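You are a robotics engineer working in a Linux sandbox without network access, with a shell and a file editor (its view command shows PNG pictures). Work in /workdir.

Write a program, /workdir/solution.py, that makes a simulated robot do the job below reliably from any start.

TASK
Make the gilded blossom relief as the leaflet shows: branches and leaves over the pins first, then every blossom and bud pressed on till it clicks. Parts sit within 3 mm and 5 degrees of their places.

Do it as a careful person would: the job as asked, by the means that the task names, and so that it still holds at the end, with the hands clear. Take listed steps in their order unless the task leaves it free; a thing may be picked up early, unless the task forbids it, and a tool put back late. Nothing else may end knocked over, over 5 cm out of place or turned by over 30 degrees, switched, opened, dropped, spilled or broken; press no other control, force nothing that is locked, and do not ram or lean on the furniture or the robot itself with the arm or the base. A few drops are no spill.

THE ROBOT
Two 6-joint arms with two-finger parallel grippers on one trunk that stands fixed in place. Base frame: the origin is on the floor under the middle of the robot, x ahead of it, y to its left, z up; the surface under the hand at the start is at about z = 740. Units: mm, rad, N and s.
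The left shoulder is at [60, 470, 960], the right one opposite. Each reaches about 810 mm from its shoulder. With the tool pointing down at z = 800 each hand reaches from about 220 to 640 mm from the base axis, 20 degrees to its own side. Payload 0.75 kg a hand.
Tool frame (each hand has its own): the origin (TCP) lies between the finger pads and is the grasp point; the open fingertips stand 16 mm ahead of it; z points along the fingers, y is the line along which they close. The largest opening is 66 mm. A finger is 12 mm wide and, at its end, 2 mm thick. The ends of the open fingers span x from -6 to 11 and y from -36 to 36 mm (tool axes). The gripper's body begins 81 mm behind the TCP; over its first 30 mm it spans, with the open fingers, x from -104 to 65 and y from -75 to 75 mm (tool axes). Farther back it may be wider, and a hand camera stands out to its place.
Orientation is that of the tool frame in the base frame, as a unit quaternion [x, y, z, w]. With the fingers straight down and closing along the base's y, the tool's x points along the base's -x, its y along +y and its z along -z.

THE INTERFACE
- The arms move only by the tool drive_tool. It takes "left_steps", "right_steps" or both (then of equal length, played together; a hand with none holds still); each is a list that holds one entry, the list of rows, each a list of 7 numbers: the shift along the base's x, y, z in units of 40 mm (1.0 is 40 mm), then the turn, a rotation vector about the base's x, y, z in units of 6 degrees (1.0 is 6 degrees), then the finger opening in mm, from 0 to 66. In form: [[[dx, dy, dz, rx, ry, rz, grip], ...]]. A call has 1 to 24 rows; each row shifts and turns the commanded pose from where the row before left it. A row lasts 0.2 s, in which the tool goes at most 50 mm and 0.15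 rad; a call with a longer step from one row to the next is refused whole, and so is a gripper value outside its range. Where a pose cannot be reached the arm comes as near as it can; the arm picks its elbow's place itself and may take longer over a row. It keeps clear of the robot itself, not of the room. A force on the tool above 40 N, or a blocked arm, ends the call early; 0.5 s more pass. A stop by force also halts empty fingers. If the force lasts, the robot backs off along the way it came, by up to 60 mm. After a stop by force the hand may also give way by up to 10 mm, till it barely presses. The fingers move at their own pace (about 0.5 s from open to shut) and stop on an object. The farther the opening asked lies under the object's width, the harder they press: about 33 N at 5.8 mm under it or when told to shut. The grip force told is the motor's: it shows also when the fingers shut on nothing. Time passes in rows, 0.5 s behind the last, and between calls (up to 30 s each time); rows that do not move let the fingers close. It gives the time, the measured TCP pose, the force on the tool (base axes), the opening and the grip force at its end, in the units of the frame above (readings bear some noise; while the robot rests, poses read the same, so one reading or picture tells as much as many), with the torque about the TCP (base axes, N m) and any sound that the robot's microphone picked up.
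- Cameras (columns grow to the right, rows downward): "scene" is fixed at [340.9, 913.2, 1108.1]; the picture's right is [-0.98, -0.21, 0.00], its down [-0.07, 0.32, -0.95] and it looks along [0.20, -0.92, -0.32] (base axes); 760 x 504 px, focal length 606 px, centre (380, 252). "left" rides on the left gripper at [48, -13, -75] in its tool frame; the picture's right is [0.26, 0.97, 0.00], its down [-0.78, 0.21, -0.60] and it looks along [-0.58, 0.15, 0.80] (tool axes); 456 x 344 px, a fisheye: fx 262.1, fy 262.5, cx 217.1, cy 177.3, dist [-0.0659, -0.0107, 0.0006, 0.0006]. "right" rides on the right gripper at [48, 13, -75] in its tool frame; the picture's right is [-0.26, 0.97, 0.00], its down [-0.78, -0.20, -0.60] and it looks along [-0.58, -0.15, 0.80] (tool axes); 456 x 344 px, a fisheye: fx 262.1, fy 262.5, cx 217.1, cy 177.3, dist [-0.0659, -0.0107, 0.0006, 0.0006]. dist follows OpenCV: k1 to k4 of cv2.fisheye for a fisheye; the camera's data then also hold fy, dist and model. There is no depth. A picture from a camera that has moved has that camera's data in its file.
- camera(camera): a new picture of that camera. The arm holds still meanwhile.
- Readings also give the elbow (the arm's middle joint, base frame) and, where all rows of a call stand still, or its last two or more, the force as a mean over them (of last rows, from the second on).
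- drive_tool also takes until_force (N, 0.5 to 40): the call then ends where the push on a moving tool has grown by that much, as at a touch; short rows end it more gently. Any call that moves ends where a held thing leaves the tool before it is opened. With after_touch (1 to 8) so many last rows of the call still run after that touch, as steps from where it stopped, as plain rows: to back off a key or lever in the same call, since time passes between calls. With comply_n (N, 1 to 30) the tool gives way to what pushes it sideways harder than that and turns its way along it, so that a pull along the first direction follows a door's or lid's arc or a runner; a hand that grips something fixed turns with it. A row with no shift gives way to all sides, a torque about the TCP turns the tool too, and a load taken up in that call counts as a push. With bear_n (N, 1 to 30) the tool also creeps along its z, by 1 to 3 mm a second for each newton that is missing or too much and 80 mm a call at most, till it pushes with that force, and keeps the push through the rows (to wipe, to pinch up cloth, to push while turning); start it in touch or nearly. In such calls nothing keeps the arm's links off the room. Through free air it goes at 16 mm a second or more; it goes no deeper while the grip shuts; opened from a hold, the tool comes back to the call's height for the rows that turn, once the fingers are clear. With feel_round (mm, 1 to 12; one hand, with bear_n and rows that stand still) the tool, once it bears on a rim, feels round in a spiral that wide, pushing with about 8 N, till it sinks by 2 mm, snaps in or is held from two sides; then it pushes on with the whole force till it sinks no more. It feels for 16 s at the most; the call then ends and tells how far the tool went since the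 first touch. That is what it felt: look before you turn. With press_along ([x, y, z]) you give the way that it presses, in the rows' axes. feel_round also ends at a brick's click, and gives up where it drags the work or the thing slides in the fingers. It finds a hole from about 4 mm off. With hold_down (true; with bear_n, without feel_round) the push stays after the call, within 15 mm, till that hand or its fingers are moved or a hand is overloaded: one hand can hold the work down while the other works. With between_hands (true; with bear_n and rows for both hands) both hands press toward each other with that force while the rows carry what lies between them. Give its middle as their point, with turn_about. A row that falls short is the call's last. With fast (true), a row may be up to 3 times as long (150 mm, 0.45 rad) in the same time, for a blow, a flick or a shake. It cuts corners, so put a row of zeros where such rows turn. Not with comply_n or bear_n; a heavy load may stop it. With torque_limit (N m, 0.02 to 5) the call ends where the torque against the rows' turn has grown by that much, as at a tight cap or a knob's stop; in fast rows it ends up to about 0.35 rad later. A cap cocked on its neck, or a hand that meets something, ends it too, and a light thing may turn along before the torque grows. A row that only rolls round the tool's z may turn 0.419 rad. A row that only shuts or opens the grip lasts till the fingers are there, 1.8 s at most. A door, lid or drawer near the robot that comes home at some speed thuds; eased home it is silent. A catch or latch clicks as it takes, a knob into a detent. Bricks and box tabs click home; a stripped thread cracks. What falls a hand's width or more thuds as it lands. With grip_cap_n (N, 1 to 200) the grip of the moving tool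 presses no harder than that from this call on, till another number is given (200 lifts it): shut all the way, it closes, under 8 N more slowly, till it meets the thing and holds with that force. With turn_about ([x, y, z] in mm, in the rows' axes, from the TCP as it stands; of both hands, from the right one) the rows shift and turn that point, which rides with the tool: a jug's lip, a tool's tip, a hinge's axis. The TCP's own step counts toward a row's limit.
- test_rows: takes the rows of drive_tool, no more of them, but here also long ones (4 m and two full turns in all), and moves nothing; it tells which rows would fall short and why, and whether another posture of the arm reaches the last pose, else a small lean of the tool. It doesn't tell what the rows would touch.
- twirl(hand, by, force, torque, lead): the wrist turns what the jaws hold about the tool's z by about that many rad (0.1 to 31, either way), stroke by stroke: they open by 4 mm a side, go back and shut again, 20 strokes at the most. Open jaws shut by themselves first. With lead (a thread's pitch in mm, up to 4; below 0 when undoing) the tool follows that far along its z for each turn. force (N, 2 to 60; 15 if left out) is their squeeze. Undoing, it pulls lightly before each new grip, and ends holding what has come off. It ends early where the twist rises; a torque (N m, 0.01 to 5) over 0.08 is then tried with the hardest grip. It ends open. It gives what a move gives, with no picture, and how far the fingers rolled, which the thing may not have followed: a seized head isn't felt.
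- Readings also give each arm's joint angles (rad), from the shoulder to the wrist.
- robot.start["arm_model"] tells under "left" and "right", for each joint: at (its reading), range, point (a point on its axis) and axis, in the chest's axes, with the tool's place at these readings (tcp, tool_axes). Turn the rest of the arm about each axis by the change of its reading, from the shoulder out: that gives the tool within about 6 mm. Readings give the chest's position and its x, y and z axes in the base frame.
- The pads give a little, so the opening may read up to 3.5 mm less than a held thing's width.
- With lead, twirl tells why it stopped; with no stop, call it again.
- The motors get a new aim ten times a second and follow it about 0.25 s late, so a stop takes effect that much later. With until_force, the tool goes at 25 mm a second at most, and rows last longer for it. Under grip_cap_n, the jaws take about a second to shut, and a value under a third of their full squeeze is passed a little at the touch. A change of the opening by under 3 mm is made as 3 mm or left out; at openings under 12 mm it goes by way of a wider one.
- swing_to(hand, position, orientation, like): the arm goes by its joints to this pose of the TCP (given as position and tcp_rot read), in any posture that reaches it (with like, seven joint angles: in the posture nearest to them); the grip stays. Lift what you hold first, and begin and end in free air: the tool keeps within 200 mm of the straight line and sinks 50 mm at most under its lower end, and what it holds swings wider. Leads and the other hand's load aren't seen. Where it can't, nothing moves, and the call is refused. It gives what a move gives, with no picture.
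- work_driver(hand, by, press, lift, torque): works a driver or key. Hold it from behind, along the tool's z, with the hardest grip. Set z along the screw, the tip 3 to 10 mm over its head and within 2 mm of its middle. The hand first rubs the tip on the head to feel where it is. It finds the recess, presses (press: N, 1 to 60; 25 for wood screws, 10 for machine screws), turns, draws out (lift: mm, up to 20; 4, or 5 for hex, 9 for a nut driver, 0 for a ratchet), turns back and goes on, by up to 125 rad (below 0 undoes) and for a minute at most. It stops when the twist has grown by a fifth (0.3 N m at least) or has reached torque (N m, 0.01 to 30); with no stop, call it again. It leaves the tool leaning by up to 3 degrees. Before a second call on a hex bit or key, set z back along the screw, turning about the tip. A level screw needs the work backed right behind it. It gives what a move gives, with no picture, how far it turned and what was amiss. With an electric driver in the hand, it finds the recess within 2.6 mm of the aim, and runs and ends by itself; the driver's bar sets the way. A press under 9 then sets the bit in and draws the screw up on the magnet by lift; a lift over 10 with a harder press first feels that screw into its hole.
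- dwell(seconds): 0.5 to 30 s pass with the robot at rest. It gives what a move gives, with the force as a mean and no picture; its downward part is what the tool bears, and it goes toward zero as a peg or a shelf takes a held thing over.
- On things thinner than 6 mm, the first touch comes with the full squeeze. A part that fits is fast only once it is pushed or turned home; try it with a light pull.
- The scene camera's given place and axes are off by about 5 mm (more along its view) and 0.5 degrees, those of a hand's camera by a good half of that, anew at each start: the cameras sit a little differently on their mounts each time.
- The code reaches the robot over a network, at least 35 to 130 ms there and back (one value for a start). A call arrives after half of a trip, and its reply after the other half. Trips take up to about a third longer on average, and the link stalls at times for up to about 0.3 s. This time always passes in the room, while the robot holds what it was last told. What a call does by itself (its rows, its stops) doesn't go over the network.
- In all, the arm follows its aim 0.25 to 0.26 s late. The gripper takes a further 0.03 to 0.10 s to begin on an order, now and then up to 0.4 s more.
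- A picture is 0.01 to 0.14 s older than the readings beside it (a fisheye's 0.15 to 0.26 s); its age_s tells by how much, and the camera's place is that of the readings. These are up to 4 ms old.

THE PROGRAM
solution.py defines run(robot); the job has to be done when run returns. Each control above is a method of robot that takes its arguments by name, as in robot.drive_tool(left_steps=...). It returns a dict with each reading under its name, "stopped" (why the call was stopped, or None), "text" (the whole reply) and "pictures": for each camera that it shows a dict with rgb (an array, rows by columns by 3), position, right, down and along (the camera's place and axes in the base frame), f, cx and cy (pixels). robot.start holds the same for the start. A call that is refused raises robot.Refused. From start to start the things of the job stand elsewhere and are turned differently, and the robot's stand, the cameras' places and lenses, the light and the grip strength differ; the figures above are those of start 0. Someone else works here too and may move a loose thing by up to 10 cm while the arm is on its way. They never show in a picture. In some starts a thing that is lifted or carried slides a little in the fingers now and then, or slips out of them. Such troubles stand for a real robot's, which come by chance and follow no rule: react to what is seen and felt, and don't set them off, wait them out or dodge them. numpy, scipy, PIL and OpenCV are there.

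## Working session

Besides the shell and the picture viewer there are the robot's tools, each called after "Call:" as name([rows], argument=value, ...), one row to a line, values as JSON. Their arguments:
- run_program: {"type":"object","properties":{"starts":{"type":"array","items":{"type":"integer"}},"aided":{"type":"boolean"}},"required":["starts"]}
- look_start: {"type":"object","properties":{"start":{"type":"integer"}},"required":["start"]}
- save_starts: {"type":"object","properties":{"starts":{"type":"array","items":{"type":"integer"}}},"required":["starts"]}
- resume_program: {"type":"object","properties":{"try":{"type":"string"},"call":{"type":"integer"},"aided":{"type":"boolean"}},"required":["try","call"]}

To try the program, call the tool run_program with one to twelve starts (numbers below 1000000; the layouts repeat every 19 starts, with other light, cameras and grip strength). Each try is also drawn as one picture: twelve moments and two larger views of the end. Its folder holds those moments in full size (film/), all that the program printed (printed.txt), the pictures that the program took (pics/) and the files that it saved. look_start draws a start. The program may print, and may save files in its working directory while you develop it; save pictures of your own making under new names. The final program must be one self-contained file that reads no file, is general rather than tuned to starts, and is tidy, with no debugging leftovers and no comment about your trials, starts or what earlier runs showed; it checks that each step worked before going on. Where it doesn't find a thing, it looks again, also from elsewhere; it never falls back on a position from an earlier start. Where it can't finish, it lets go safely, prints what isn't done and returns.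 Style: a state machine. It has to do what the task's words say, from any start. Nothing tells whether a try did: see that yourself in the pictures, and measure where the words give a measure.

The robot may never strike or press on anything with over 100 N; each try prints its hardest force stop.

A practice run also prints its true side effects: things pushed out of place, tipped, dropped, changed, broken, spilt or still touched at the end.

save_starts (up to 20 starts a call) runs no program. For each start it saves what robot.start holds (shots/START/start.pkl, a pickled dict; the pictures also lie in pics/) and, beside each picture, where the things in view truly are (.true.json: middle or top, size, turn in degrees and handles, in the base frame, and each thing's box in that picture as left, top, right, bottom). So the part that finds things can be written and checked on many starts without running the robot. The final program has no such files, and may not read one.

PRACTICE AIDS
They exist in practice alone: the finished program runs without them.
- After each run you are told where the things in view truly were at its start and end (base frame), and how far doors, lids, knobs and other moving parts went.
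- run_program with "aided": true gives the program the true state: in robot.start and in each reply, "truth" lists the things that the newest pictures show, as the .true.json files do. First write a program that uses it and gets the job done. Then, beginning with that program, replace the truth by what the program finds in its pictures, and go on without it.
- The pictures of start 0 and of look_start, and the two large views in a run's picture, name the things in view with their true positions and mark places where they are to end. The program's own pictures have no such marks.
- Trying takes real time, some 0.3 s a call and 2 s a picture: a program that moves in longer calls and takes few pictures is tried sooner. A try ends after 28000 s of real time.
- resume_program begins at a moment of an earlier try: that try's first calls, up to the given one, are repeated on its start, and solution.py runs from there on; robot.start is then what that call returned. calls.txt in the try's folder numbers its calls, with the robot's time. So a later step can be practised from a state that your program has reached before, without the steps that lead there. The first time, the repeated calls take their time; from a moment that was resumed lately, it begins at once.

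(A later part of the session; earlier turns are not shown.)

```bash
cd /workdir/dev; cat src/e_scene.py
```

```text
# ---------------------------------------------------------------- what is known of the table

class Part:
    """A loose part, with its pose in the base frame."""

    def __init__(self, kind, pose, weight=0.):
        self.kind, self.pose, self.weight = kind, pose, weight


class Place:
    """Where a part belongs, in the panel's axes, and where the part on it has been seen."""

    def __init__(self, kind, u, v, z):
        self.kind, self.pose, self.filled, self.done = kind, shift(u, v, z), None, False

    def __str__(self):
        return '%s at (%.0f, %.0f)' % (self.kind.name, *self.pose[:2, 3])


class View:
    def __init__(self, arm, picture):
        self.arm, self.picture, self.angles = arm, picture, arm.angles
        self.panel = None

    @property
    def camera(self):
        return self.arm.camera(self.angles)


class Scene:
    """A Kalman filter over both arms' errors and the panel's pose, and a list of the loose parts."""

    PANEL_AT = slice(24, 28)
    ARM_DOUBT = np.r_[[.012] * 3, [.045] * 3, [.007] * 3, [2.5] * 3]
    ARM_NOISE = np.r_[[.0007] * 3, [.0015] * 3, [.0005] * 3, [.15] * 3]

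    def __init__(self, arms):
        self.state = np.r_[np.zeros(24), 0, 0, 740, 0]
        self.doubt = spread(self.ARM_DOUBT, self.ARM_DOUBT, 1, 1, 1.5, 1)
        self.share = {arm: slice(12 * n, 12 * n + 12) for n, arm in enumerate(arms)}
        for arm in arms:
            arm.errors = self.state[self.share[arm]]
        self.panel_known, self.parts = False, []
        self.places = [Place(kind, *kind.middle, FACE) for kind in BRANCHES]
        self.places += [Place(LEAF, u, v, FACE) for u, v in LEAF_PINS]
        self.places += [Place(kind, u, v, SHOULDER) for kind, pins in
                        ((BUD, LEAF_PINS), (PINK, PINK_PINS), (WHITE, WHITE_PINS)) for u, v in pins]

    @property
    def panel(self):
        return flat(*self.state[self.PANEL_AT])

    @property
    def table(self):
        return self.state[26]

    def relief(self, without=None):
        """The panel with what lies on it, as solids in the panel's axes."""
        return PANEL.solids + [solid for place in self.places if place.filled is not None and place is not without
                               for solid in moved(place.kind.solids, place.filled)]

    def loosen_panel(self, distance, angle, pose=None):
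        """Allows for the panel having moved, to a given pose if that is known."""
        self.doubt[self.PANEL_AT, self.PANEL_AT] += spread(distance, distance, 0, angle)
        if pose is not None:
            self.state[[24, 25, 27]] = pose[0, 3], pose[1, 3], yaw_of(pose)

    def view(self, arm, picture):
        """Finds the fingers in a new picture, which tells where the camera sits on the hand, and blots them out."""
        if arm.opening > 60 and not arm.fingers_seen:
            match = picture.match(finger_solids(arm.opening)[:2], arm.fingers,
                                  spread([.007] * 3, [3] * 3), widest=16)
            arm.fingers, arm.fingers_seen = match.pose, match.score > .4
        picture.hide((finger_solids(arm.opening), arm.fingers), 3)
        return View(arm, picture)

    def forecast(self, view, body):
        """A body's pose in the camera's axes, how it hangs on the state, and the doubt about it."""
        def seen(state):
            return inv(view.arm.camera(view.angles, state[self.share[view.arm]])) @ body(state)

        pose, slopes = seen(self.state), np.zeros((6, 28))
        for k in np.r_[self.share[view.arm], self.PANEL_AT]:
            slopes[:, k] = untwist(inv(pose) @ seen(self.state + 1e-5 * np.eye(28)[k])) / 1e-5
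        noise = slopes[:, self.share[view.arm]] * self.ARM_NOISE
        return pose, slopes, slopes @ self.doubt @ slopes.T + noise @ noise.T

    def find_panel(self, view, others=()):
        """Fits the panel to a view, where it was or else anywhere, and learns from that."""
        def panel(state):
            return flat(*state[self.PANEL_AT])

        solids, picture, match = self.relief(), view.picture, None
        if self.panel_known:
            guess, _, doubt = self.forecast(view, panel)
            pixels = 3 * picture.focal[0] * np.sqrt(np.trace(doubt[3:, 3:]) + 1e4 * doubt[2, 2]) / norm(guess[:3, 3])
            match = picture.match(solids, guess, doubt, others, max(6, pixels))
        if match is None or match.score < .45:
            best = self.seek_panel(view, solids, others)
            if best is None or best.score < (.3 if match is None else max(.45, match.score + .15)):
                return False
            match, self.panel_known = best, True
            self.loosen_panel(100, 1, view.camera @ match.pose)
            guess, _, doubt = self.forecast(view, panel)
        before = self.state.copy()
        for _ in range(2):
            guess, slopes, doubt = self.forecast(view, panel)
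            gain = self.doubt @ slopes.T @ np.linalg.inv(doubt)
            self.state[:] = before + gain @ (untwist(inv(guess) @ match.pose) + slopes @ (self.state - before))
        self.doubt -= gain @ (doubt - match.covariance) @ gain.T
        self.doubt = (self.doubt + self.doubt.T) / 2
        view.panel, view.match = view.camera @ match.pose, match
        return True

    def seek_panel(self, view, solids, others):
        matches = []
        for rough in view.picture.candidates(PANEL, view.camera, self.table, (480, 0), 260, 2):
            for turn in (0, np.pi):
                pose = rough @ frame(rz(turn))
                guess, _, doubt = self.forecast(view, lambda state: shift(0, 0, state[26] - self.table) @ pose)
                matches.append(view.picture.match(solids, guess, doubt + spread(0, 0, 1, 100, 100, 0), others, 24))
        return max(matches, key=lambda match: match.agreeing * match.score, default=None)

    def fit_part(self, view, kind, pose, others=(), lean=.004, widest=10):
        """Fits a part that lies level near the given pose."""
        guess, _, doubt = self.forecast(view, lambda state: shift(0, 0, state[26] - self.table) @ pose)
        turn = .001 if kind is BUD else .15
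        return view.picture.match(kind.solids, guess, doubt + spread(lean, lean, turn, 6, 6, .2), others, widest)

    def on_panel(self, point, margin=0.):
        return (abs(apply(inv(self.panel), point)[..., :2]) < HALF_PANEL + margin).all(-1)

    def find_parts(self, view, middle, half, kinds=KINDS):
        """Updates the list of loose parts from a square of the table; gives those that were seen."""
        picture, camera, found = view.picture, view.camera, []
        panel = [(PANEL.solids[:1], inv(camera) @ self.panel)]
        for kind in kinds:
            for rough in picture.candidates(kind, camera, self.table, middle, half, 2 if kind in BRANCHES else 7):
                distance = norm(rough[:3, 3] - camera[:3, 3])
                if self.on_panel(rough[:3, 3]) or not within_table(rough[:3, 3]) or distance > 480:
                    continue
                match = self.fit_part(view, kind, rough, panel, widest=10 if distance < 220 else 6)
                outline = picture.focal[0] / distance * (330 if kind in BRANCHES else 2 * np.pi * kind.radius) / 1.6
                if match.score > .45 and match.agreeing > .25 * outline:
                    found.append(Part(kind, camera @ match.pose, match.score ** 2 * match.agreeing / outline))
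        seen = []
        for part in sorted(found, key=lambda part: -part.weight):
            if not any(overlap(part, other) for other in seen):
                seen.append(part)
        for old in list(self.parts):
            points = apply(inv(camera) @ old.pose, np.c_[old.kind.discs[:, :2], old.kind.discs[:, 3] / 2])
            plain = (old.kind in kinds and (abs(old.pose[:2, 3] - middle[:2]) < half).all() and norm(points).max() < 330
                     and all(picture.shows(picture.project(points + off)).all() for off in np.vstack([np.eye(3), -np.eye(3)]) * 14))
            if plain or any(overlap(old, part) for part in seen):
                self.parts.remove(old)
        self.parts += seen
        return seen


def moved(solids, pose):
    """Copies of solids at a pose."""
    return [solid.placed(pose) for solid in solids]


def within_table(point):
    return 185 < point[0] < 820 and abs(point[1]) < 680


def discs_of(kind, pose):
    """A thing's covering discs in the base frame: x, y, radius, top."""
    tops = apply(pose, kind.discs[:, [0, 1, 3]])
    return np.c_[tops[:, :2], kind.discs[:, 2], tops[:, 2]]


def overlap(a, b):
    first, second = discs_of(a.kind, a.pose), discs_of(b.kind, b.pose)
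    near = norm(first[:, None, :2] - second[None, :, :2]) < .7 * (first[:, None, 2] + second[None, :, 2])
    return max(near.any(0).mean(), near.any(1).mean()) > .3 or (a.kind is b.kind and a.kind in BRANCHES)
```

```bash
cd /workdir/dev; cat src/f_plan.py ex.py ex2.py rec.py build.py; cat ../solution.py
```

```text
# ---------------------------------------------------------------- ways to hold things

TILTS = np.array([0, 10, 18, 25, 32, 38, 44]) * DEG
STEEPEST_FITTING = 26 * DEG
HAND_BODY = np.array([(x, y, -81) for x in np.linspace(-104, 65, 12) for y in np.linspace(-75, 75, 11)]
                     + [(x, y, -69) for x in (40, 53, 66) for y in np.linspace(-28, 28, 6)])


def hand_points(opening):
    """Points on the fingers' skin and under the hand's body, in the tool's axes."""
    rings = [FINGER_TIP + (FINGER_WAIST - FINGER_TIP) * share for share in (0, .08, .16, .26, .38, .55, .75, 1)]
    skin = np.vstack([np.linspace(corners[k], corners[k + 2], 5) for corners in rings for k in (0, 1)])
    skin = np.vstack([skin, FINGER_ROOT]) + [0, opening / 2, 0]
    return np.vstack([skin, skin * [1, -1, 1], HAND_BODY])


def clearance(points, discs):
    """The least gap between points and upright columns."""
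    points = points[points[:, 2] < discs[:, 3].max(initial=-1e3) + 10]
    level = norm(points[:, None, :2] - discs[None, :, :2]) - discs[:, 2]
    return np.maximum(level, points[:, None, 2] - discs[:, 3]).min(initial=10)


class Grip:
    """The tool's pose in a part's axes: the pads meet at `point`, with the fingertips at the height `tip`."""

    def __init__(self, point, heading, tilt, tip, width, cost=0.):
        turn = pointing(heading, tilt)
        depth = (point[2] - tip - 5 * np.sin(tilt)) / np.cos(tilt)
        self.tool = frame(turn, point - turn @ [3.9, 0, 16.9 - depth])
        self.tilt, self.width, self.cost = tilt, width, cost + (tilt / .3) ** 2


def grips_for(kind):
    if kind is BUD:
        return [Grip((0, 0, 8), 0, tilt, 3, 16) for tilt in TILTS]
    if kind is LEAF:
        return [Grip((0, 0, 5.3), heading, tilt, 1.2, width, cost) for tilt in TILTS
                for heading, width, cost in ((0, 34, 0), (np.pi / 6, 38, 8))]
    if kind not in BRANCHES:
        return [Grip((0, 0, 11), side * np.pi / 2, tilt, 3, 2 * kind.radius - 1) for side in (1, -1) for tilt in TILTS]
    grips = []
    for a, b in kind.spans:
        heading = np.arctan2(b[1] - a[1], b[0] - a[0])
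        for x, y, width, height in np.linspace(a, b, 6)[1:-1]:
            for turn in (0, np.pi) * int(height > 8 and np.hypot(x, y) < 52):
                for tilt in TILTS:
                    grip = Grip((x, y, 4.5), heading + turn, tilt, 1.2, width, (np.hypot(x, y) / 20) ** 2)
                    points = [apply(grip.tool, hand_points(width + more)) for more in (3, 12)]
                    room = clearance(np.vstack(points), kind.discs)
                    grip.cost += 3 * max(0, 1 - room)
                    grips += [grip] * int(room > .2)
    return grips


GRIPS = {kind: grips_for(kind) for kind in KINDS}


class Planner:
    """Weighs tool poses by the arm's comfort and the room round the hand."""

    def __init__(self, scene, arms):
        self.scene, self.arms = scene, arms

    def columns(self, without=None):
        """All that stands up from the table or the panel, as covering discs."""
        scene = self.scene
        things = [(part.kind, part.pose) for part in scene.parts if part is not without]
        things += [(place.kind, scene.panel @ place.filled) for place in scene.places
                   if place.filled is not None and place is not without]
        return np.vstack([discs_of(PANEL, scene.panel)[1:]] + [discs_of(*thing) for thing in things])

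    def room(self, tool, opening, columns):
        points = apply(tool, hand_points(opening))
        local = apply(inv(self.scene.panel), points)
        beside = np.maximum((abs(local[:, :2]) - HALF_PANEL).max(1), local[:, 2] - FACE)
        room = clearance(points, columns[norm(columns[:, :2] - tool[:2, 3]) < 160])
        return room if self.scene.on_panel(tool[:3, 3]) else min(room, beside.min())

    def strain(self, arm, tool):
        if not arm.reaches(tool):
            return np.inf
        angles = arm.angles_for(tool)
        return ((max(arm.stretch(tool) - 520, 0) / 25) ** 2 + (angles[5] / 1.2) ** 2 + (angles[3] / .8) ** 2
                + (max(.6 - angles[4], 0) / .2) ** 2)

    def best_turn(self, arm, kind, grip, pose, columns):
        """The cost and tool pose for a grip on a part at a pose, over the turns that look alike."""
        best = np.inf, None
        tools = [pose @ turn @ grip.tool for turn in kind.turns]
        for strain, tool in sorted(((self.strain(arm, tool), tool) for tool in tools), key=lambda pair: pair[0]):
            if strain >= best[0]:
                break
            room = min(self.room(tool, grip.width + more, columns) for more in (2, 10))
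            cost = strain + max(6 - room, 0) ** 2 / 3
            if room > .5 and cost < best[0]:
                best = cost, tool
        return best

    def costs(self, kind, pose, thing=None, steepest=np.pi):
        """For each arm and each of the kind's grips, the cost of holding it at a pose."""
        columns = self.columns(thing)
        return np.array([[self.best_turn(arm, kind, grip, pose, columns)[0] if grip.tilt < steepest else np.inf
                          for grip in GRIPS[kind]] for arm in self.arms])


# ---------------------------------------------------------------- sliding the panel

WORK_POSE = np.array([340, -25, -np.pi / 2])
EDGE_HANDLES = [(np.array([u, -HALF_PANEL[1]]), np.array([0, 1])) for u in np.arange(-120, 121, 15)]


def slid(panel, handle, move):
    """The panel's poses while one point of it is led along a straight line."""
    poses = [panel]
    for _ in range(10):
        arm, step = poses[-1][:2, :2] @ handle, move / 10
        turn = (arm[0] * step[1] - arm[1] * step[0]) / (100 ** 2 + arm @ arm)
        poses.append(shift(*(step - turn * np.array([-arm[1], arm[0]])), 0) @ poses[-1] @ frame(rz(turn)))
    return poses


def distance_left(panel, goal):
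    return np.hypot(apart(panel, goal), 130 * wrap(yaw_of(panel) - yaw_of(goal)))
from dbg import *
from rec import Rec
class Ex:
    def __init__(s,robot):
        s.r=Rec(robot); s.L,s.R=s.arms=[Arm(s.r,h) for h in('left','right')]; s.sc=Scene(s.arms); s.k=0
        for a in s.arms: s.sc.find_panel(s.sc.view(a,Picture(robot.start['pictures'][a.side])))
    def shot(s,v,bodies,text=''):
        s.k+=1; cv2.imwrite('v%02d.png'%s.k,draw(v.picture,bodies,text='%d %s'%(s.k,text)))
    def look(s,a,held=None,panel=True,tag=''):
        v=s.sc.view(a,a.photograph()); B=[]; v.held=None
        if held:
            kind,G=held; m=v.picture.match(kind.solids,a.fingers@G,spread(.08,.08,.1 if kind is not BUD else .001,3,3,2),widest=10)
            v.held=inv(a.fingers)@m.pose; B.append((kind.solids,m.pose)); u=untwist(inv(G)@v.held)
            print(' held',round(m.score,2),m.agreeing,'d',np.degrees(u[:3]),u[3:],'sd',np.sqrt(np.diag(m.covariance))*[57,57,57,1,1,1])
        if panel:
            old=s.sc.panel
            if s.sc.find_panel(v,B):
                B.append((s.sc.relief(),inv(v.camera)@v.panel)); u=untwist(inv(s.sc.panel)@v.panel)
                print(' panel',round(v.match.score,2),v.match.agreeing,'local',np.degrees(u[:3]),u[3:],s.sc.state[24:]*[1,1,1,57.3],np.degrees(a.errors[:6]))
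            else: print(' panel not seen')
        s.shot(v,B,tag); return v
    def go(s,a,T,tol=1.5,n=1,tag='go'):
        for i in range(n):
            a.move(a.route(T)); m=a.miss(T); u=untwist(inv(T)@a.tool())
            print(' ',tag,s.r.n,'miss',m,np.degrees(u[:3]),'F',a.force,'w',a.opening)
            if norm(m)<tol: break
    def at(s,a,p,heading=None,tilt=0):
        return frame(pointing(a.bearing(p) if heading is None else heading*DEG,tilt*DEG),p)
    def grip(s,a,w,**k):
        a.grip=w; r=a.drive([],rest=1,**k); print('  grip',s.r.n,a.opening,r[a.side+'_grip_force'])
    def calibrate(s,a):
        P=s.sc.panel[:3,3]
        for dx,dy,z,dh,t in ((-60,140,950,30,0),(-40,90,860,-25,20),(-90,60,850,35,10),(-10,130,850,0,25)):
            p=np.array([P[0]+dx,P[1]+a.sign*dy,z]); T=frame(pointing(a.bearing(p)+a.sign*dh*DEG,t*DEG),p)
            while a.stretch(T)>580: T[:2,3]+=(a.shoulder-T[:3,3])[:2]*.01
            s.go(a,T); s.look(a)
    def survey(s,a):
        for x,y in ((330,330),(500,330),(560,420)):
            s.go(a,s.at(a,(x,a.sign*y,950),0)); v=s.look(a); seen=s.sc.find_parts(v,(x+80,a.sign*y),260); print([p.kind.name[:2] for p in seen])
    def park(s,a): s.go(a,s.at(a,(300,a.sign*560,960)))
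from ex import *
from truth import pose_of,BY
class Ex2(Ex):
    def __init__(s,robot):
        super().__init__(robot); s.pl=Planner(s.sc,s.arms)
    def truth(s,name): return [t for t in s.r.truth if t['name']==name]
    def travel(s,a,T):
        here=a.tool(); rise=s.sc.table+66+17-here[2,3]
        if rise>5: a.move([shift(0,0,rise)@here])
        s.go(a,T,tag='travel')
    def settle(s,a,T,tol=1,n=4,tag='settle'):
        o=[]
        for i in range(n):
            (a.move([T]) if norm(a.miss(T))>12 or norm(untwist(inv(T)@a.tool())[:3])>.03 else a.nudge(a.miss(T))); m=a.miss(T); o.append(np.round(m,1))
            if norm(m*[1,1,.6])<tol: break
        print('  ',tag,s.r.n,*o)
    def pull(s,a,pin,goal):
        sc=s.sc; p0=apply(sc.panel,[*pin,24]); p1=apply(goal,[*pin,24]); hd=(a.bearing(p0)+a.bearing(p1))/2
        def tool(p):
            return min((Grip(p,hd,t,p[2]-2,7).tool for t in TILTS),key=lambda T:s.pl.strain(a,T)+(lean_of(T@frame(ry(np.pi)))/.3)**2)
        T=tool(p0); s.travel(a,shift(0,0,45)@T); v=s.look(a); p0=apply(v.panel,[*pin,24]); T=tool(p0)
        a.grip=24; s.settle(a,shift(0,0,20)@T,2,2); s.settle(a,T,1.5); s.grip(a,0); P0=sc.panel
        T1=tool(p1); r=logm(T1[:3,:3]@T[:3,:3].T); n=int(norm(p1-p0)/12)+1
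        path=[frame(expm(r*k/n)@T[:3,:3],p0+(p1-p0)*k/n-expm(r*k/n)@(p0-T[:3,3])) for k in range(1,n+1)]
        for h in (path[:n//2],path[n//2:]):
            a.move(h,free=False); print('pulled',a.miss(h[-1]),a.force,a.opening)
        a.move([a.tool()],free=False); s.grip(a,24); done=apply(a.tool()@inv(T),p0); s.go(a,shift(0,0,50)@a.tool()); a.grip=66
        g=slid(P0,np.array(pin),(done-p0)[:2])[-1]; print('forecast',g[:2,3],np.degrees(yaw_of(g))); sc.loosen_panel(6,.06,g); s.look(a)
    def pick(s,a,part,grip):
        sc=s.sc; kind=part.kind; T=s.pl.best_turn(a,kind,grip,part.pose,s.pl.columns(part))[1]; G=inv(T)@part.pose
        a.grip=66; s.travel(a,shift(0,0,62)@T); pose=part.pose
        for h in (22,0):
            v=s.sc.view(a,a.photograph()); m=sc.fit_part(v,kind,pose); new=v.camera@m.pose; s.shot(v,[(kind.solids,m.pose)],'pick')
            print('  refit',round(m.score,2),m.agreeing,new[:3,3]-pose[:3,3],np.sqrt(np.diag(m.covariance))[3:]); pose=flat(*new[:3,3],yaw_of(new)); T=pose@inv(G)
            if h==0: a.grip=grip.width+12; s.settle(a,shift(0,0,8)@T,1.5,2)
            s.settle(a,shift(0,0,h)@T,1 if h==0 else 3,3)
        s.grip(a,0); G=inv(a.tool())@pose; s.go(a,shift(0,0,64)@T); sc.parts.remove(part); return s.look(a,(kind,G),panel=False).held
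    def hover(s,a,place,grip,G,off=(0,0)):
        sc=s.sc; kind=place.kind; T=s.pl.best_turn(a,kind,grip,sc.panel@place.pose,s.pl.columns(place))[1]
        turn=frame(rz(round(yaw_of(inv(sc.panel@place.pose)@T@G)/kind.period)*kind.period)); s.seat=place.pose@turn; z0=s.seat[2,3]
        goal=lambda P,z: shift(*off,z-z0)@P@s.seat@inv(G)
        s.travel(a,goal(sc.panel,66)); v=s.look(a,(kind,G)); G=v.held
        s.settle(a,goal(v.panel,50),2,1); s.settle(a,goal(v.panel,43),1.5,2); v=s.look(a,(kind,G)); G=v.held; s.P=v.panel; s.G=G
        s.settle(a,goal(s.P,38.5),.7); return lambda z:goal(s.P,z)
    def where(s,a,tag=''):
        u=untwist(inv(s.P@shift(0,0,-s.seat[2,3])@s.seat)@a.tool()@s.G); print('   at',tag,s.r.n,u[3:],np.degrees(u[:3]),'F',a.force,a.opening)
    def release(s,a,place,grip):
        sc=s.sc; kind=place.kind; g=inv(s.P)@a.tool()@s.G
        a.move([a.tool()],free=False); s.grip(a,grip.width+8); s.go(a,shift(0,0,32)@a.tool()); s.grip(a,66); v=s.look(a)
        m=v.picture.match(kind.solids,inv(v.camera)@v.panel@g,spread(.1,.1,.1 if kind is not BUD else .001,2,2,4),[(sc.relief(),inv(v.camera)@v.panel)],10)
        got=inv(v.panel)@v.camera@m.pose; print('result',round(m.score,2),untwist(inv(s.seat)@got)*[57,57,57,1,1,1],np.sqrt(np.diag(m.covariance))*[57,57,57,1,1,1]); s.shot(v,[(kind.solids,m.pose)]); place.filled=got
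    def choose(s,place,ai):
        put=s.pl.costs(place.kind,s.sc.panel@place.pose,place,STEEPEST_FITTING)[ai]+[g.cost for g in GRIPS[place.kind]]
        opts=[(c.min(),p,GRIPS[place.kind][c.argmin()]) for p in s.sc.parts if p.kind is place.kind for c in [put+s.pl.costs(p.kind,p.pose,p)[ai]]]
        c,p,g=min(opts,key=lambda o:o[0],default=(np.inf,None,None)); print('==',place,c,p and p.pose[:2,3],g and np.degrees(g.tilt)); return (p,g) if c<np.inf else (None,None)
"""dev only: wraps the robot, records everything"""
import pickle,time,numpy as np
class Rec:
    def __init__(s,robot):
        s.robot=robot; s.start=robot.start; s.Refused=robot.Refused; s.log=[('start',None,robot.start)]; s.last=robot.start; s.n=0; s.truth=robot.start.get('truth')
    def __getattr__(s,name):
        f=getattr(s.robot,name)
        def call(**k):
            r=f(**k); s.n+=1; s.log.append((name,k,r)); s.truth=r.get('truth') or s.truth
            if 'clock' in r: s.last=r
            extra=[l for l in r['text'].split('\n') if not l.startswith(('stops so far','stopped in','clock','left_','right_','chest','left joints','right joints'))]
            if name!='camera' and (extra or r['stopped']): print('   #%d'%s.n,name,r['stopped'],extra)
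            return r
        return call
    def save(s): pickle.dump(s.log,open('log.pkl','wb'))
import glob,sys
s=''.join(open(f).read() for f in sorted(glob.glob('/workdir/dev/src/*.py')))
open('/workdir/dev/relief.py','w').write(s)
if len(sys.argv)>1: open('/workdir/solution.py','w').write(s)
import sys; sys.path.insert(0,'/workdir/dev')
from ex2 import *
def run(robot):
    x=Ex2(robot); sc=x.sc; a=x.R; rng=np.random.default_rng(0)
    try:
        x.park(x.L); x.calibrate(a); x.survey(a)
        for p in sc.parts: print(p.kind.name,p.pose[:3,3],np.degrees(yaw_of(p.pose)))
        x.pull(a,(25,-55),flat(325,-10,sc.table,-np.pi/2))
        for k,place in enumerate(sc.places[7:]):
            part,grip=x.choose(place,1)
            if not part: continue
            off=rz(rng.uniform(0,6.3))[:2,0]*[0,1.5,2.5][k%3]
            G=x.pick(a,part,grip); goal=x.hover(a,place,grip,G,off); x.where(a)
            a.nudge(a.miss(goal(35)),free=False); x.where(a,35); t=x.r.last['clock']
            r=a.drive([],rest=2,bear_n=15,feel_round=3.5,press_along=[0,0,-1]); x.where(a,'felt %.0fs'%(r['clock']-t))
            if not a.halted: a.aim=a.angles
            if 'snap' not in r['text'] and apply(inv(x.P)@a.tool()@x.G,[0,0,0])[2]<33.5:
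                for i in range(7):
                    r=a.nudge(-UP*3,free=False); x.where(a,'push')
                    if 'snap' in r['text']: break
            x.release(a,place,grip)
    finally: x.r.save()
```

```bash
cd /workdir/dev; cat dbg.py truth.py mont.py plot.py; ls ../runs ../shots | head -80; cat ../runs/016_start7/printed.txt | head -150
```

```text
from relief import *
from mont import mont
np.set_printoptions(precision=2,suppress=True,linewidth=180)
def draw(pic,bodies,sc=2,text=None):
    im=cv2.resize(pic.rgb[...,::-1],None,fx=sc,fy=sc,interpolation=cv2.INTER_CUBIC)
    for i,b in enumerate(bodies):
        P,uv,n,a,c=pic.edges([b]+bodies[:i]+bodies[i+1:])
        if len(P)==0: continue
        off,ok=pic.seek(uv,n,a,c,2)
        for u,o,g in zip(uv,off,ok):
            cv2.circle(im,tuple(int(round(v)) for v in (u+.5)*sc-.5),0,(0,255,0) if g and abs(o)<1 else (255,255,0) if g else (0,0,255),1)
    if text: cv2.putText(im,text,(4,16),0,.55,(0,255,255),1)
    return im
class Fake:
    def __init__(s,start): s.start=start
import pickle,json
from dbg import *
OFF={'thick branch':(-80,-60.5),'long branch':(66,39),'forked branch':(-78.5,25.5),'bent branch':(59,-44.5)}
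BY={k.name:k for k in KINDS}
def pose_of(t):
    k=BY.get(t['name']); P=flat(t['centre'][0],t['centre'][1],t['foot_top_z'][0],t['yaw']*DEG)
    return P@shift(*(k.middle-OFF[k.name]),0) if k in BRANCHES else P
def load(s):
    r=Fake(pickle.load(open(f'/workdir/shots/{s}/start.pkl','rb'))); arms=[Arm(r,h) for h in('left','right')]; sc=Scene(arms)
    tr=json.load(open(f'/workdir/shots/{s}/pics/000_scene.true.json'))['things']
    P=pose_of(tr[0]); sc.state[24:]=P[0,3],P[1,3],740,yaw_of(P); sc.panel_known=True
    sc.parts=[Part(BY[t['name']],pose_of(t)) for t in tr[1:] if t['name'] in BY]
    return r,arms,sc
def top(sc,text='',panels=(),k=.3):
    im=np.full((int(720*k),int(1240*k),3),170,'u1'); f=lambda p:(int((620-p[1])*k),int((850-p[0])*k))
    for P,c in [(sc.panel,(40,140,200))]+[(p,(255,255,255)) for p in panels]:
        cv2.polylines(im,[np.array([f(apply(P,[u*150,v*110,0])) for u,v in((1,1),(1,-1),(-1,-1),(-1,1))])],True,c)
    for p in sc.parts:
        for x,y,r,_ in discs_of(p.kind,p.pose): cv2.circle(im,f((x,y)),max(1,int(r*k)),COLOURS[p.kind.colour][::-1],-1)
    cv2.putText(im,text,(3,14),0,.5,(0,0,0)); return im
if __name__=='__main__':
    import time; o=[]
    for s in range(19):
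        r,arms,sc=load(s); G=flat(340,-25,740,-np.pi/2); o.append(top(sc,str(s),[G])); pl=Planner(sc,arms); t=time.time()
        pk={p:pl.costs(p.kind,p.pose,p) for p in sc.parts}; sc.state[24:]=340,-25,740,-np.pi/2; sc.parts=[]
        if s==0:
            pt={q:pl.costs(q.kind,G@q.pose,q,STEEPEST_FITTING) for q in sc.places}
            print([(str(q)[:2],round(c.min()),int(np.degrees(GRIPS[q.kind][c.argmin()%c.shape[1]].tilt)+.5)) for q,c in pt.items()])
        print(s,' '.join('%s:%.0f/%.0f'%(p.kind.name[:2],c.min(),min((c+pt[q]).min() for q in pt if q.kind is p.kind)) for p,c in pk.items()),'%.1fs'%(time.time()-t))
    mont(o,cols=4)
import sys,glob,cv2,numpy as np
def mont(files,out='/workdir/dev/a.png',cols=3,sc=1.0,crop=None):
    ims=[]
    for f in files:
        i=cv2.imread(f) if isinstance(f,str) else f
        if crop: i=i[crop[1]:crop[3],crop[0]:crop[2]]
        i=cv2.resize(i,None,fx=sc,fy=sc,interpolation=cv2.INTER_CUBIC)
        if isinstance(f,str): cv2.putText(i,f.split('/')[-1],(4,14),0,.5,(0,255,0))
        ims.append(i)
    H=max(i.shape[0] for i in ims);W=max(i.shape[1] for i in ims)
    ims=[cv2.copyMakeBorder(i,0,H-i.shape[0],0,W-i.shape[1],0) for i in ims]
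    while len(ims)%cols: ims.append(ims[0]*0)
    cv2.imwrite(out,np.vstack([np.hstack(ims[j:j+cols]) for j in range(0,len(ims),cols)]))
if __name__=='__main__':
    mont(sys.argv[3:],cols=int(sys.argv[1]),sc=float(sys.argv[2]))
import cv2,numpy as np
def scatter(x,y,c,title='',big=None,W=330,H=250):
    im=np.full((H,W,3),255,'u1'); x0,x1,y0,y1=min(x),max(x),min(y),max(y)
    f=lambda a,b:(int(35+(a-x0)/(x1-x0+1e-9)*(W-45)),int(H-18-(b-y0)/(y1-y0+1e-9)*(H-38)))
    st=10**np.floor(np.log10((y1-y0)/2+1e-9)); st*=2 if (y1-y0)/st>10 else 1
    for g in np.arange(np.ceil(y0/st)*st,y1,st): cv2.line(im,f(x0,g),f(x1,g),(225,225,225)); cv2.putText(im,'%g'%g,(0,f(x0,g)[1]+4),0,.35,(0,0,0))
    col={'r':(0,0,255),'b':(255,0,0),'k':(0,0,0),'g':(0,160,0)}
    for i in range(len(x)):
        if big is not None and big[i]: cv2.drawMarker(im,f(x[i],y[i]),col[c[i]],1,8)
        else: cv2.circle(im,f(x[i],y[i]),1,col[c[i]],-1)
    cv2.putText(im,'%s  x %.3g..%.3g'%(title,x0,x1),(30,12),0,.4,(0,0,0)); return im
../runs:
002_start1
003_start0
004_start0
005_start4
005_start6
006_start4
007_start4
008_start0
009_start1
009_start2
009_start3
010_start7
011_start7
012_start7
013_start7
014_start7
015_start7
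016_start7

../shots:
0
1
10
11
12
13
14
15
16
17
18
2
3
4
5
6
7
8
9
  go 1 miss [-0.03  0.38  0.98] [-0.19  0.09  0.22] F [ 3.2 -0.1  1.2] w 66.0
  go 2 miss [ 2.26 -1.29  2.11] [ 0.07  0.13 -0.1 ] F [-8.1 -7.4 -2.8] w 66.0
 panel 0.93 282 local [-0.02  0.   -0.06] [0.23 0.07 0.19] [501.71  45.98 739.68 -88.8 ] [ 0.19  0.82 -0.32 -1.37 -0.87  0.35]
  go 5 miss [-0.57 -0.53  0.6 ] [-0.12  0.13 -0.16] F [ 0.  -0.2  2. ] w 66.0
 panel 0.96 379 local [-0.06 -0.01 -0.08] [ 0.21 -0.03 -0.16] [501.63  46.04 740.07 -88.75] [ 0.23  0.83 -0.65 -1.51 -0.52  0.28]
  go 8 miss [0.55 1.15 1.42] [ 0.19  0.02 -0.22] F [-5.7 -7.3  0.9] w 66.0
 panel 0.99 396 local [-0.   -0.01 -0.01] [ 0.02 -0.12  0.05] [501.35  46.51 740.14 -88.66] [ 0.14  0.77 -0.76 -1.49 -0.33  0.12]
  go 11 miss [-1.65  0.56  1.99] [-0.11  0.15  0.16] F [ 7.3  7.1 -3.3] w 66.0
 panel 0.89 309 local [ 0.   -0.06  0.04] [ 0.37 -0.11  0.06] [501.73  46.32 740.32 -88.97] [ 0.08  0.63 -0.94 -1.44 -0.11  0.39]
  go 14 miss [-1.02 -0.32 -0.24] [ 0.11 -0.21 -0.01] F [ 3.   1.5 -1.3] w 66.0
 panel 0.7 23 local [0.   0.01 0.01] [-0.15 -0.05  0.11] [501.77  46.31 740.34 -88.99] [ 0.08  0.63 -0.94 -1.43 -0.11  0.41]
['bu', 'bu', 'bu', 'wh', 'pi', 'wh', 'pi', 'pi', 'wh', 'wh', 'pi']
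  go 17 miss [ 3.22 -0.18  0.66] [0.19 0.02 0.25] F [-7.2 -2.1 -1.6] w 66.0
 panel 0.8 55 local [-0.   -0.18 -0.  ] [ 1.66  0.11 -1.37] [501.04  45.09 740.37 -89.17] [ 0.06  0.42 -0.64 -1.38 -0.21  0.56]
['bu', 'wh', 'pi', 'wh', 'pi', 'wh', 'pi', 'bu']
  go 20 miss [ 0.37  1.86 -0.1 ] [-0.05  0.45  0.11] F [-4.2 -1.1  0.4] w 66.0
 panel not seen
['wh', 'bu', 'wh', 'bu', 'pi']
bud [ 313.23 -283.    739.74] -0.03798975234697612
pink blossom [ 374.37 -264.87  740.36] 28.13265529856856
white blossom [ 414.17 -207.56  740.26] 52.56789518051322
pink blossom [ 389.17 -146.08  740.15] 8.227926815908814
white blossom [ 706.05 -316.79  740.05] 21.507962592117245
pink blossom [ 491.78 -352.08  740.45] 35.0384979606654
white blossom [ 433.19 -343.36  740.27] 7.7274742432256405
pink blossom [ 514.41 -145.28  740.33] 59.9787125053098
white blossom [ 653.32 -226.5   740.17] 47.545012681150595
bud [ 574.23 -264.46  740.3 ] -0.012920916814097976
white blossom [ 522.99 -257.45  740.27] 29.37106268964553
bud [ 496.   -408.22  740.35] -0.0037683773437237043
pink blossom [ 642.88 -285.01  740.42] 40.08773507222731
  travel 23 miss [ 2.37 -2.15 -2.17] [-0.28 -0.05 -0.5 ] F [-4.5 -5.5  1.5] w 66.0
 panel 0.98 482 local [-0.02  0.01 -0.02] [ 0.01 -0.04  0.13] [501.07  45.15 740.36 -89.16] [ 0.06  0.45 -0.67 -1.38 -0.21  0.54]
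   settle 26 [-1.9  0.2 -0.2]
   settle 27 [-0.8  0.4 -0.4]
  grip 28 6.9 29.3
   #29 drive_tool stopped in row 7 (right hand): the held thing left the tool; the commanded pose is now the measured one []
pulled [-20.69  -5.03   2.37] [ 0.2 -0.3 -0.3] 0.0
pulled [-3.72 -4.77 -9.73] [ 3.8  7.3 -4.2] 0.0
  grip 32 24.0 0.0
  go 33 miss [-2.43 -4.51 -7.38] [-0.08 -0.86  0.05] F [ 0.7  0.4 -4.2] w 24.0
forecast [332.04  -8.48] -94.44765939071901
 panel 0.61 169 local [0.22 0.17 0.05] [-1.08  1.08  2.23] [478.62  31.25 740.68 -88.28] [ 0.07  0.49 -0.73 -1.36 -0.19  0.5 ]
== bud at (-20, 60) inf [ 313.23 -283.  ] 0.0
== bud at (85, 0) 1.4826400619342384 [ 574.23 -264.46] 18.0
  travel 36 miss [-4.73 -2.21 -9.19] [ 0.3  -1.21  0.33] F [ 1.6 -0.2  1.8] w 66.0
  refit 0.93 81 [ 0.76  1.1  -1.14] [0.23 0.07 0.46]
   settle 40 [ 1.9 -0.8  5.5] [1.7 0.4 1. ]
  refit 0.91 97 [ 1.2   0.24 -0.3 ] [0.2  0.05 0.26]
   settle 44 [-0.7 -0.8  3. ] [2.1 0.8 2.4]
   settle 45 [-0.1 -0.6  0.3]
  grip 46 14.5 29.3
  go 47 miss [0.21 0.41 2.53] [0.13 1.03 0.18] F [ 2.7  1.5 -4.7] w 14.5
 held 0.93 54 d [-0.2   0.03 -0.  ] [-0.21  0.46 -0.43] sd [0.83 3.02 0.06 0.31 0.11 0.67]
  travel 50 miss [ 4.08  0.11 -1.76] [-0.13 -0.24 -0.04] F [-6.1 -5.7  0.4] w 14.5
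 held 0.93 54 d [-0.31 -0.29 -0.  ] [ 0.17 -0.03 -0.1 ] sd [0.84 3.02 0.06 0.32 0.11 0.69]
 panel 0.98 335 local [-0.07 -0.    0.05] [-0.13 -0.72  0.06] [477.31  29.26 740.09 -88.49] [ 0.03  0.28 -0.52 -1.34 -0.28  0.65]
   settle 53 [ 1.8  1.5 10.3]
   settle 54 [-0.3 -0.5  0.7]
 held 0.81 47 d [ 0.32 -0.47 -0.  ] [-0.25  0.02  0.27] sd [0.86 3.22 0.06 0.38 0.11 0.77]
 panel 0.96 282 local [-0.09 -0.    0.01] [-0.17 -0.64 -0.25] [477.06  29.45 740.16 -88.48] [ 0.03  0.27 -0.53 -1.34 -0.27  0.64]
   settle 60 [-1.5 -1.2 -1.2] [0.8 1.  1.7] [1.3 1.7 1.9] [-0.8 -0.3 -0.9]
   at  60 [-0.62 -0.63 39.43] [ 0.28  0.2  -0.18] F [-6.5 -7.2  1.4] 14.5
   at 35 61 [ 1.1  -0.29 37.67] [ 0.37 -0.27 -0.21] F [1.  1.2 1.9] 14.5
   #62 drive_tool stopped in row 2 (right hand): it sank and bears again, or is held from two sides; the commanded pose is now the measured one ['the right tool went since the first touch: [0.0, 0.2, -1.1]', 'heard: snap']
   at felt 2s 62 [ 1.47  0.3  27.57] [ 0.3  -0.54 -0.1 ] F [-1.7 -2.4  3.6] 14.5
  grip 64 24.4 0.1
  go 65 miss [-2.95 -2.28 -7.86] [ 0.1  -0.92 -0.03] F [ 1.1  0.3 -3.6] w 24.4
  grip 66 66.0 0.1
 panel 0.88 365 local [-0.01  0.07  0.04] [-0.45 -0.35  0.45] [476.95  29.42 739.97 -88.46] [ 0.02  0.28 -0.54 -1.35 -0.29  0.65]
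result 0.73 [-1.67  2.81 -0.1   0.69 -0.27 -1.92] [1.37 1.82 0.06 0.31 0.23 0.67]
== bud at (-40, -87) 6.097294335215247 [ 496.   -408.22] 25.0
  travel 69 miss [-2.58 -1.98 -6.02] [-0.07 -0.8   0.13] F [ 7.   1.6 -3.8] w 66.0
  refit 0.95 83 [ 2.16  0.21 -1.17] [0.15 0.22 0.41]
   settle 73 [-1.5 -1.2 -5. ] [ 0.  -0.   0.3]
  refit 0.92 97 [ 0.77 -0.47 -1.34] [0.13 0.18 0.22]
   settle 76 [ 0.9  0.6 -0.5]
   settle 77 [0.3 0.2 0.2]
  grip 78 14.4 29.3
  go 79 miss [0.93 0.18 1.82] [ 0.58 -0.15  0.22] F [-0.2 -0.2 -4.3] w 14.4
 held 0.93 54 d [-0.39 -0.28 -0.  ] [1.31 0.29 0.15] sd [2.32 1.63 0.06 0.14 0.22 0.37]
  travel 82 miss [ 1.57 -2.4   2.24] [-0.65  0.16 -0.34] F [-6.  -7.9  1.1] w 14.4
 held 0.93 55 d [-0.37  0.1  -0.  ] [ 0.17 -0.29 -0.22] sd [2.33 1.63 0.06 0.14 0.22 0.37]
 panel 0.87 247 local [-0.05  0.01 -0.02] [-0.27 -0.61  0.1 ] [476.6   29.3  739.89 -88.44] [ 0.03  0.26 -0.49 -1.36 -0.3   0.63]
   settle 85 [-1.8 -1.3 -2.5]
   settle 86 [-1.1  0.2 -0.9]
 held 0.93 55 d [-0.2  -0.05 -0.  ] [ 0.01 -0.02 -0.01] sd [2.34 1.63 0.06 0.14 0.21 0.38]
 panel 0.86 234 local [-0.07 -0.01 -0.05] [ 0.1  -0.48 -0.43] [476.43  29.24 739.89 -88.42] [ 0.03  0.22 -0.45 -1.38 -0.31  0.62]
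   settle 90 [-0.6  0.3 -1. ] [-0.6  0.3  0. ]
   at  90 [ 2.03 -0.93 38.47] [-0.45 -0.43  0.1 ] F [0.9 1.3 2. ] 14.4
   at 35 91 [ 2.57 -0.3  35.36] [-0.45 -0.46  0.11] F [0.5 0.7 1.6] 14.4
   #92 drive_tool stopped in row 2 (right hand): it sank and bears again, or is held from two sides; the commanded pose is now the measured one ['the right tool went since the first touch: [3.8, 3.6, -16.8]']
   at felt 12s 92 [ 6.61 -6.68 18.1 ] [-1.83 -1.36 -0.24] F [-1.  -1.3  1.2] 11.2
   at push 93 [ 8.24 -8.6  22.47] [-1.98 -1.51 -0.22] F [-5.  -8.5  1.7] 11.2
   at push 94 [ 8.59 -9.33 20.63] [-2.02 -1.45 -0.25] F [-4.4 -8.5  1.4] 11.2
   at push 95 [ 8.81 -9.71 18.84] [-1.99 -1.42 -0.26] F [-5.2 -8.8  1.7] 11.2
   at push 96 [ 10.37 -11.55  18.2 ] [-2.17 -1.57 -0.26] F [-5.8 -8.8  3.2] 11.2
   at push 97 [ 11.94 -12.95  18.3 ] [-2.27 -1.67 -0.22] F [-5.1 -6.9  2.6] 11.2
   at push 98 [ 12.6  -13.64  18.23] [-2.25 -1.66 -0.21] F [-6.1 -9.4  3.9] 11.2
   at push 99 [ 13.97 -15.4   18.3 ] [-2.46 -1.81 -0.33] F [-5.3 -9.8  7.4] 11.2
  grip 101 24.3 0.0
  go 102 miss [-2.35 -2.52 -8.86] [ 0.21 -0.82 -0.03] F [ 0.2  0.3 -3.8] w 24.3
  grip 103 66.0 0.0
 panel 0.86 302 local [-0.01  0.01  0.02] [-0.1  -0.3   0.19] [476.36  29.1  739.54 -88.41] [ 0.02  0.21 -0.41 -1.39 -0.33  0.6 ]
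result 0.45 [-13.13 -12.77  -0.26  10.87 -14.77 -12.75] [1.92 1.56 0.06 0.36 0.45 1.01]
== pink blossom at (-125, 36) inf [ 374.37 -264.87] 0.0
== pink blossom at (-88, -5) inf [ 374.37 -264.87] 0.0
== pink blossom at (20, 8) 4.503785796606326 [ 642.88 -285.01] 25.0
  travel 106 miss [-0.75 -1.39 -6.75] [ 0.1  -0.77 -0.06] F [10.6  3.6 -3.1] w 66.0
  refit 0.93 127 [-0.89  0.59 -0.28] [0.18 0.12 0.32]
   settle 110 [-1.2 -1.  -5.9] [ 0.8 -0.6  0.1]
  refit 0.77 151 [-0.87 -0.02 -1.56] [0.18 0.11 0.19]
   settle 114 [ 1.1 -1.1  1.3] [-0.2 -1.4  0.2]
   settle 116 [-1.5 -0.4 -0.9] [-0.1  0.2 -0. ]
  grip 117 27.4 28.8
  go 118 miss [1.57 1.75 5.79] [-0.16  0.76 -0.1 ] F [ 0.3  0.3 -4.7] w 27.4
 held 0.65 119 d [ 0.16 -0.08  0.75] [ 3.07 -1.35 -1.23] sd [0.39 0.44 0.53 0.24 0.14 0.18]
  travel 121 miss [ 3.66 -1.32 -2.57] [ 0.06  0.02 -0.16] F [-6.9 -8.5  0.5] w 27.4
 held 0.66 121 d [-0.26 -0.22 -0.12] [ 0.08 -0.02  0.02] sd [0.39 0.43 0.52 0.23 0.14 0.17]
 panel 0.77 318 local [-0.06 -0.01  0.01] [ 0.03 -0.25 -0.2 ] [476.31  29.14 739.73 -88.38] [ 0.02  0.22 -0.45 -1.4  -0.27  0.59]
   settle 124 [-0.8 -0.4 -2.8]
   settle 125 [-0.7 -1.  -0. ]
 held 0.61 113 d [ 0.47  0.65 -0.98] [-0.05  0.04 -0.03] sd [0.41 0.45 0.57 0.24 0.15 0.19]
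 panel 0.71 315 local [-0.09 -0.03  0.01] [ 0.02 -0.46 -0.62] [476.28  29.24 739.84 -88.37] [ 0.02  0.21 -0.46 -1.39 -0.24  0.58]
   settle 131 [-0.7 -0.3  0.1] [0.2 1.3 1.6] [0.1 1.2 1.2] [-1.   0.4  0.5]
   at  131 [ 2.05 -2.65 38.02] [ 0.29  0.45 -0.98] F [-5.7 -8.2  1.9] 27.4
   at 35 132 [ 3.71 -1.86 37.16] [ 0.32 -0.2  -1.02] F [3.1 1.7 2.5] 27.4
   #133 drive_tool stopped in row 2 (right hand): it sank and bears again, or is held from two sides; the commanded pose is now the measured one ['the right tool went since the first touch: [-2.6, -2.4, -7.7]']
   at felt 10s 133 [ 2.89 -1.13 27.33] [ 0.17 -2.   -0.57] F [-3.7 -2.9  2.5] 27.4
   at push 134 [ 3.25 -1.26 29.25] [ 0.26 -1.68 -0.74] F [ -9.6 -11.8   3.1] 27.4
   at push 135 [ 4.09 -1.21 28.87] [ 0.24 -2.07 -0.77] F [-4.4 -5.4  5. ] 27.6
   at push 136 [ 4.02 -1.14 28.71] [ 0.24 -2.08 -0.76] F [-6.3 -7.1  7.1] 27.6
   at push 137 [ 5.34 -1.21 28.24] [ 0.18 -2.45 -0.73] F [-5.5 -7.  10.6] 27.6
   at push 138 [ 5.47 -1.24 27.9 ] [ 0.16 -2.49 -0.71] F [-11.3 -12.9  14.3] 27.6
   at push 139 [ 6.43 -1.5  27.55] [ 0.13 -2.78 -0.68] F [-13.  -15.6  16.4] 27.6
   at push 140 [ 6.88 -1.62 27.29] [ 0.14 -2.86 -0.74] F [-15.6 -18.5  20. ] 27.6
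  grip 142 37.6 0.0
  go 143 miss [-3.15 -2.64 -9.77] [-0.04 -0.81  0.29] F [ 0.9  0.3 -3.9] w 37.6
  grip 144 65.5 0.1
 panel 0.81 373 local [0.39 0.3  0.22] [-2.39  2.32  0.74] [475.6   30.35 742.19 -88.13] [ 0.21  0.28 -0.6  -1.36 -0.15  0.61]
result 0.92 [-0.76 -0.39 -5.12  0.17 -0.1   1.92] [0.48 0.45 0.3  0.27 0.18 0.33]
== pink blossom at (30, 85) inf [ 374.37 -264.87] 0.0
== pink blossom at (90, -50) 0.3980292743867852 [ 491.78 -352.08] 10.0
  travel 147 miss [-2.66 -2.02 -6.77] [-0.14 -0.95  0.17] F [ 6.7  1.3 -3.4] w 65.5
  refit 0.91 122 [-0.36  0.86  0.98] [0.13 0.1  0.33]
   settle 151 [-0.7 -0.3 -5.5] [0.8 0.4 2.6]
  refit 0.89 167 [-0.58 -0.03  0.58] [0.13 0.09 0.18]
   settle 154 [-0.5 -0.7 -1.6]
   settle 155 [ 0.5 -0.4  0.7]
  grip 156 27.4 29.8
```

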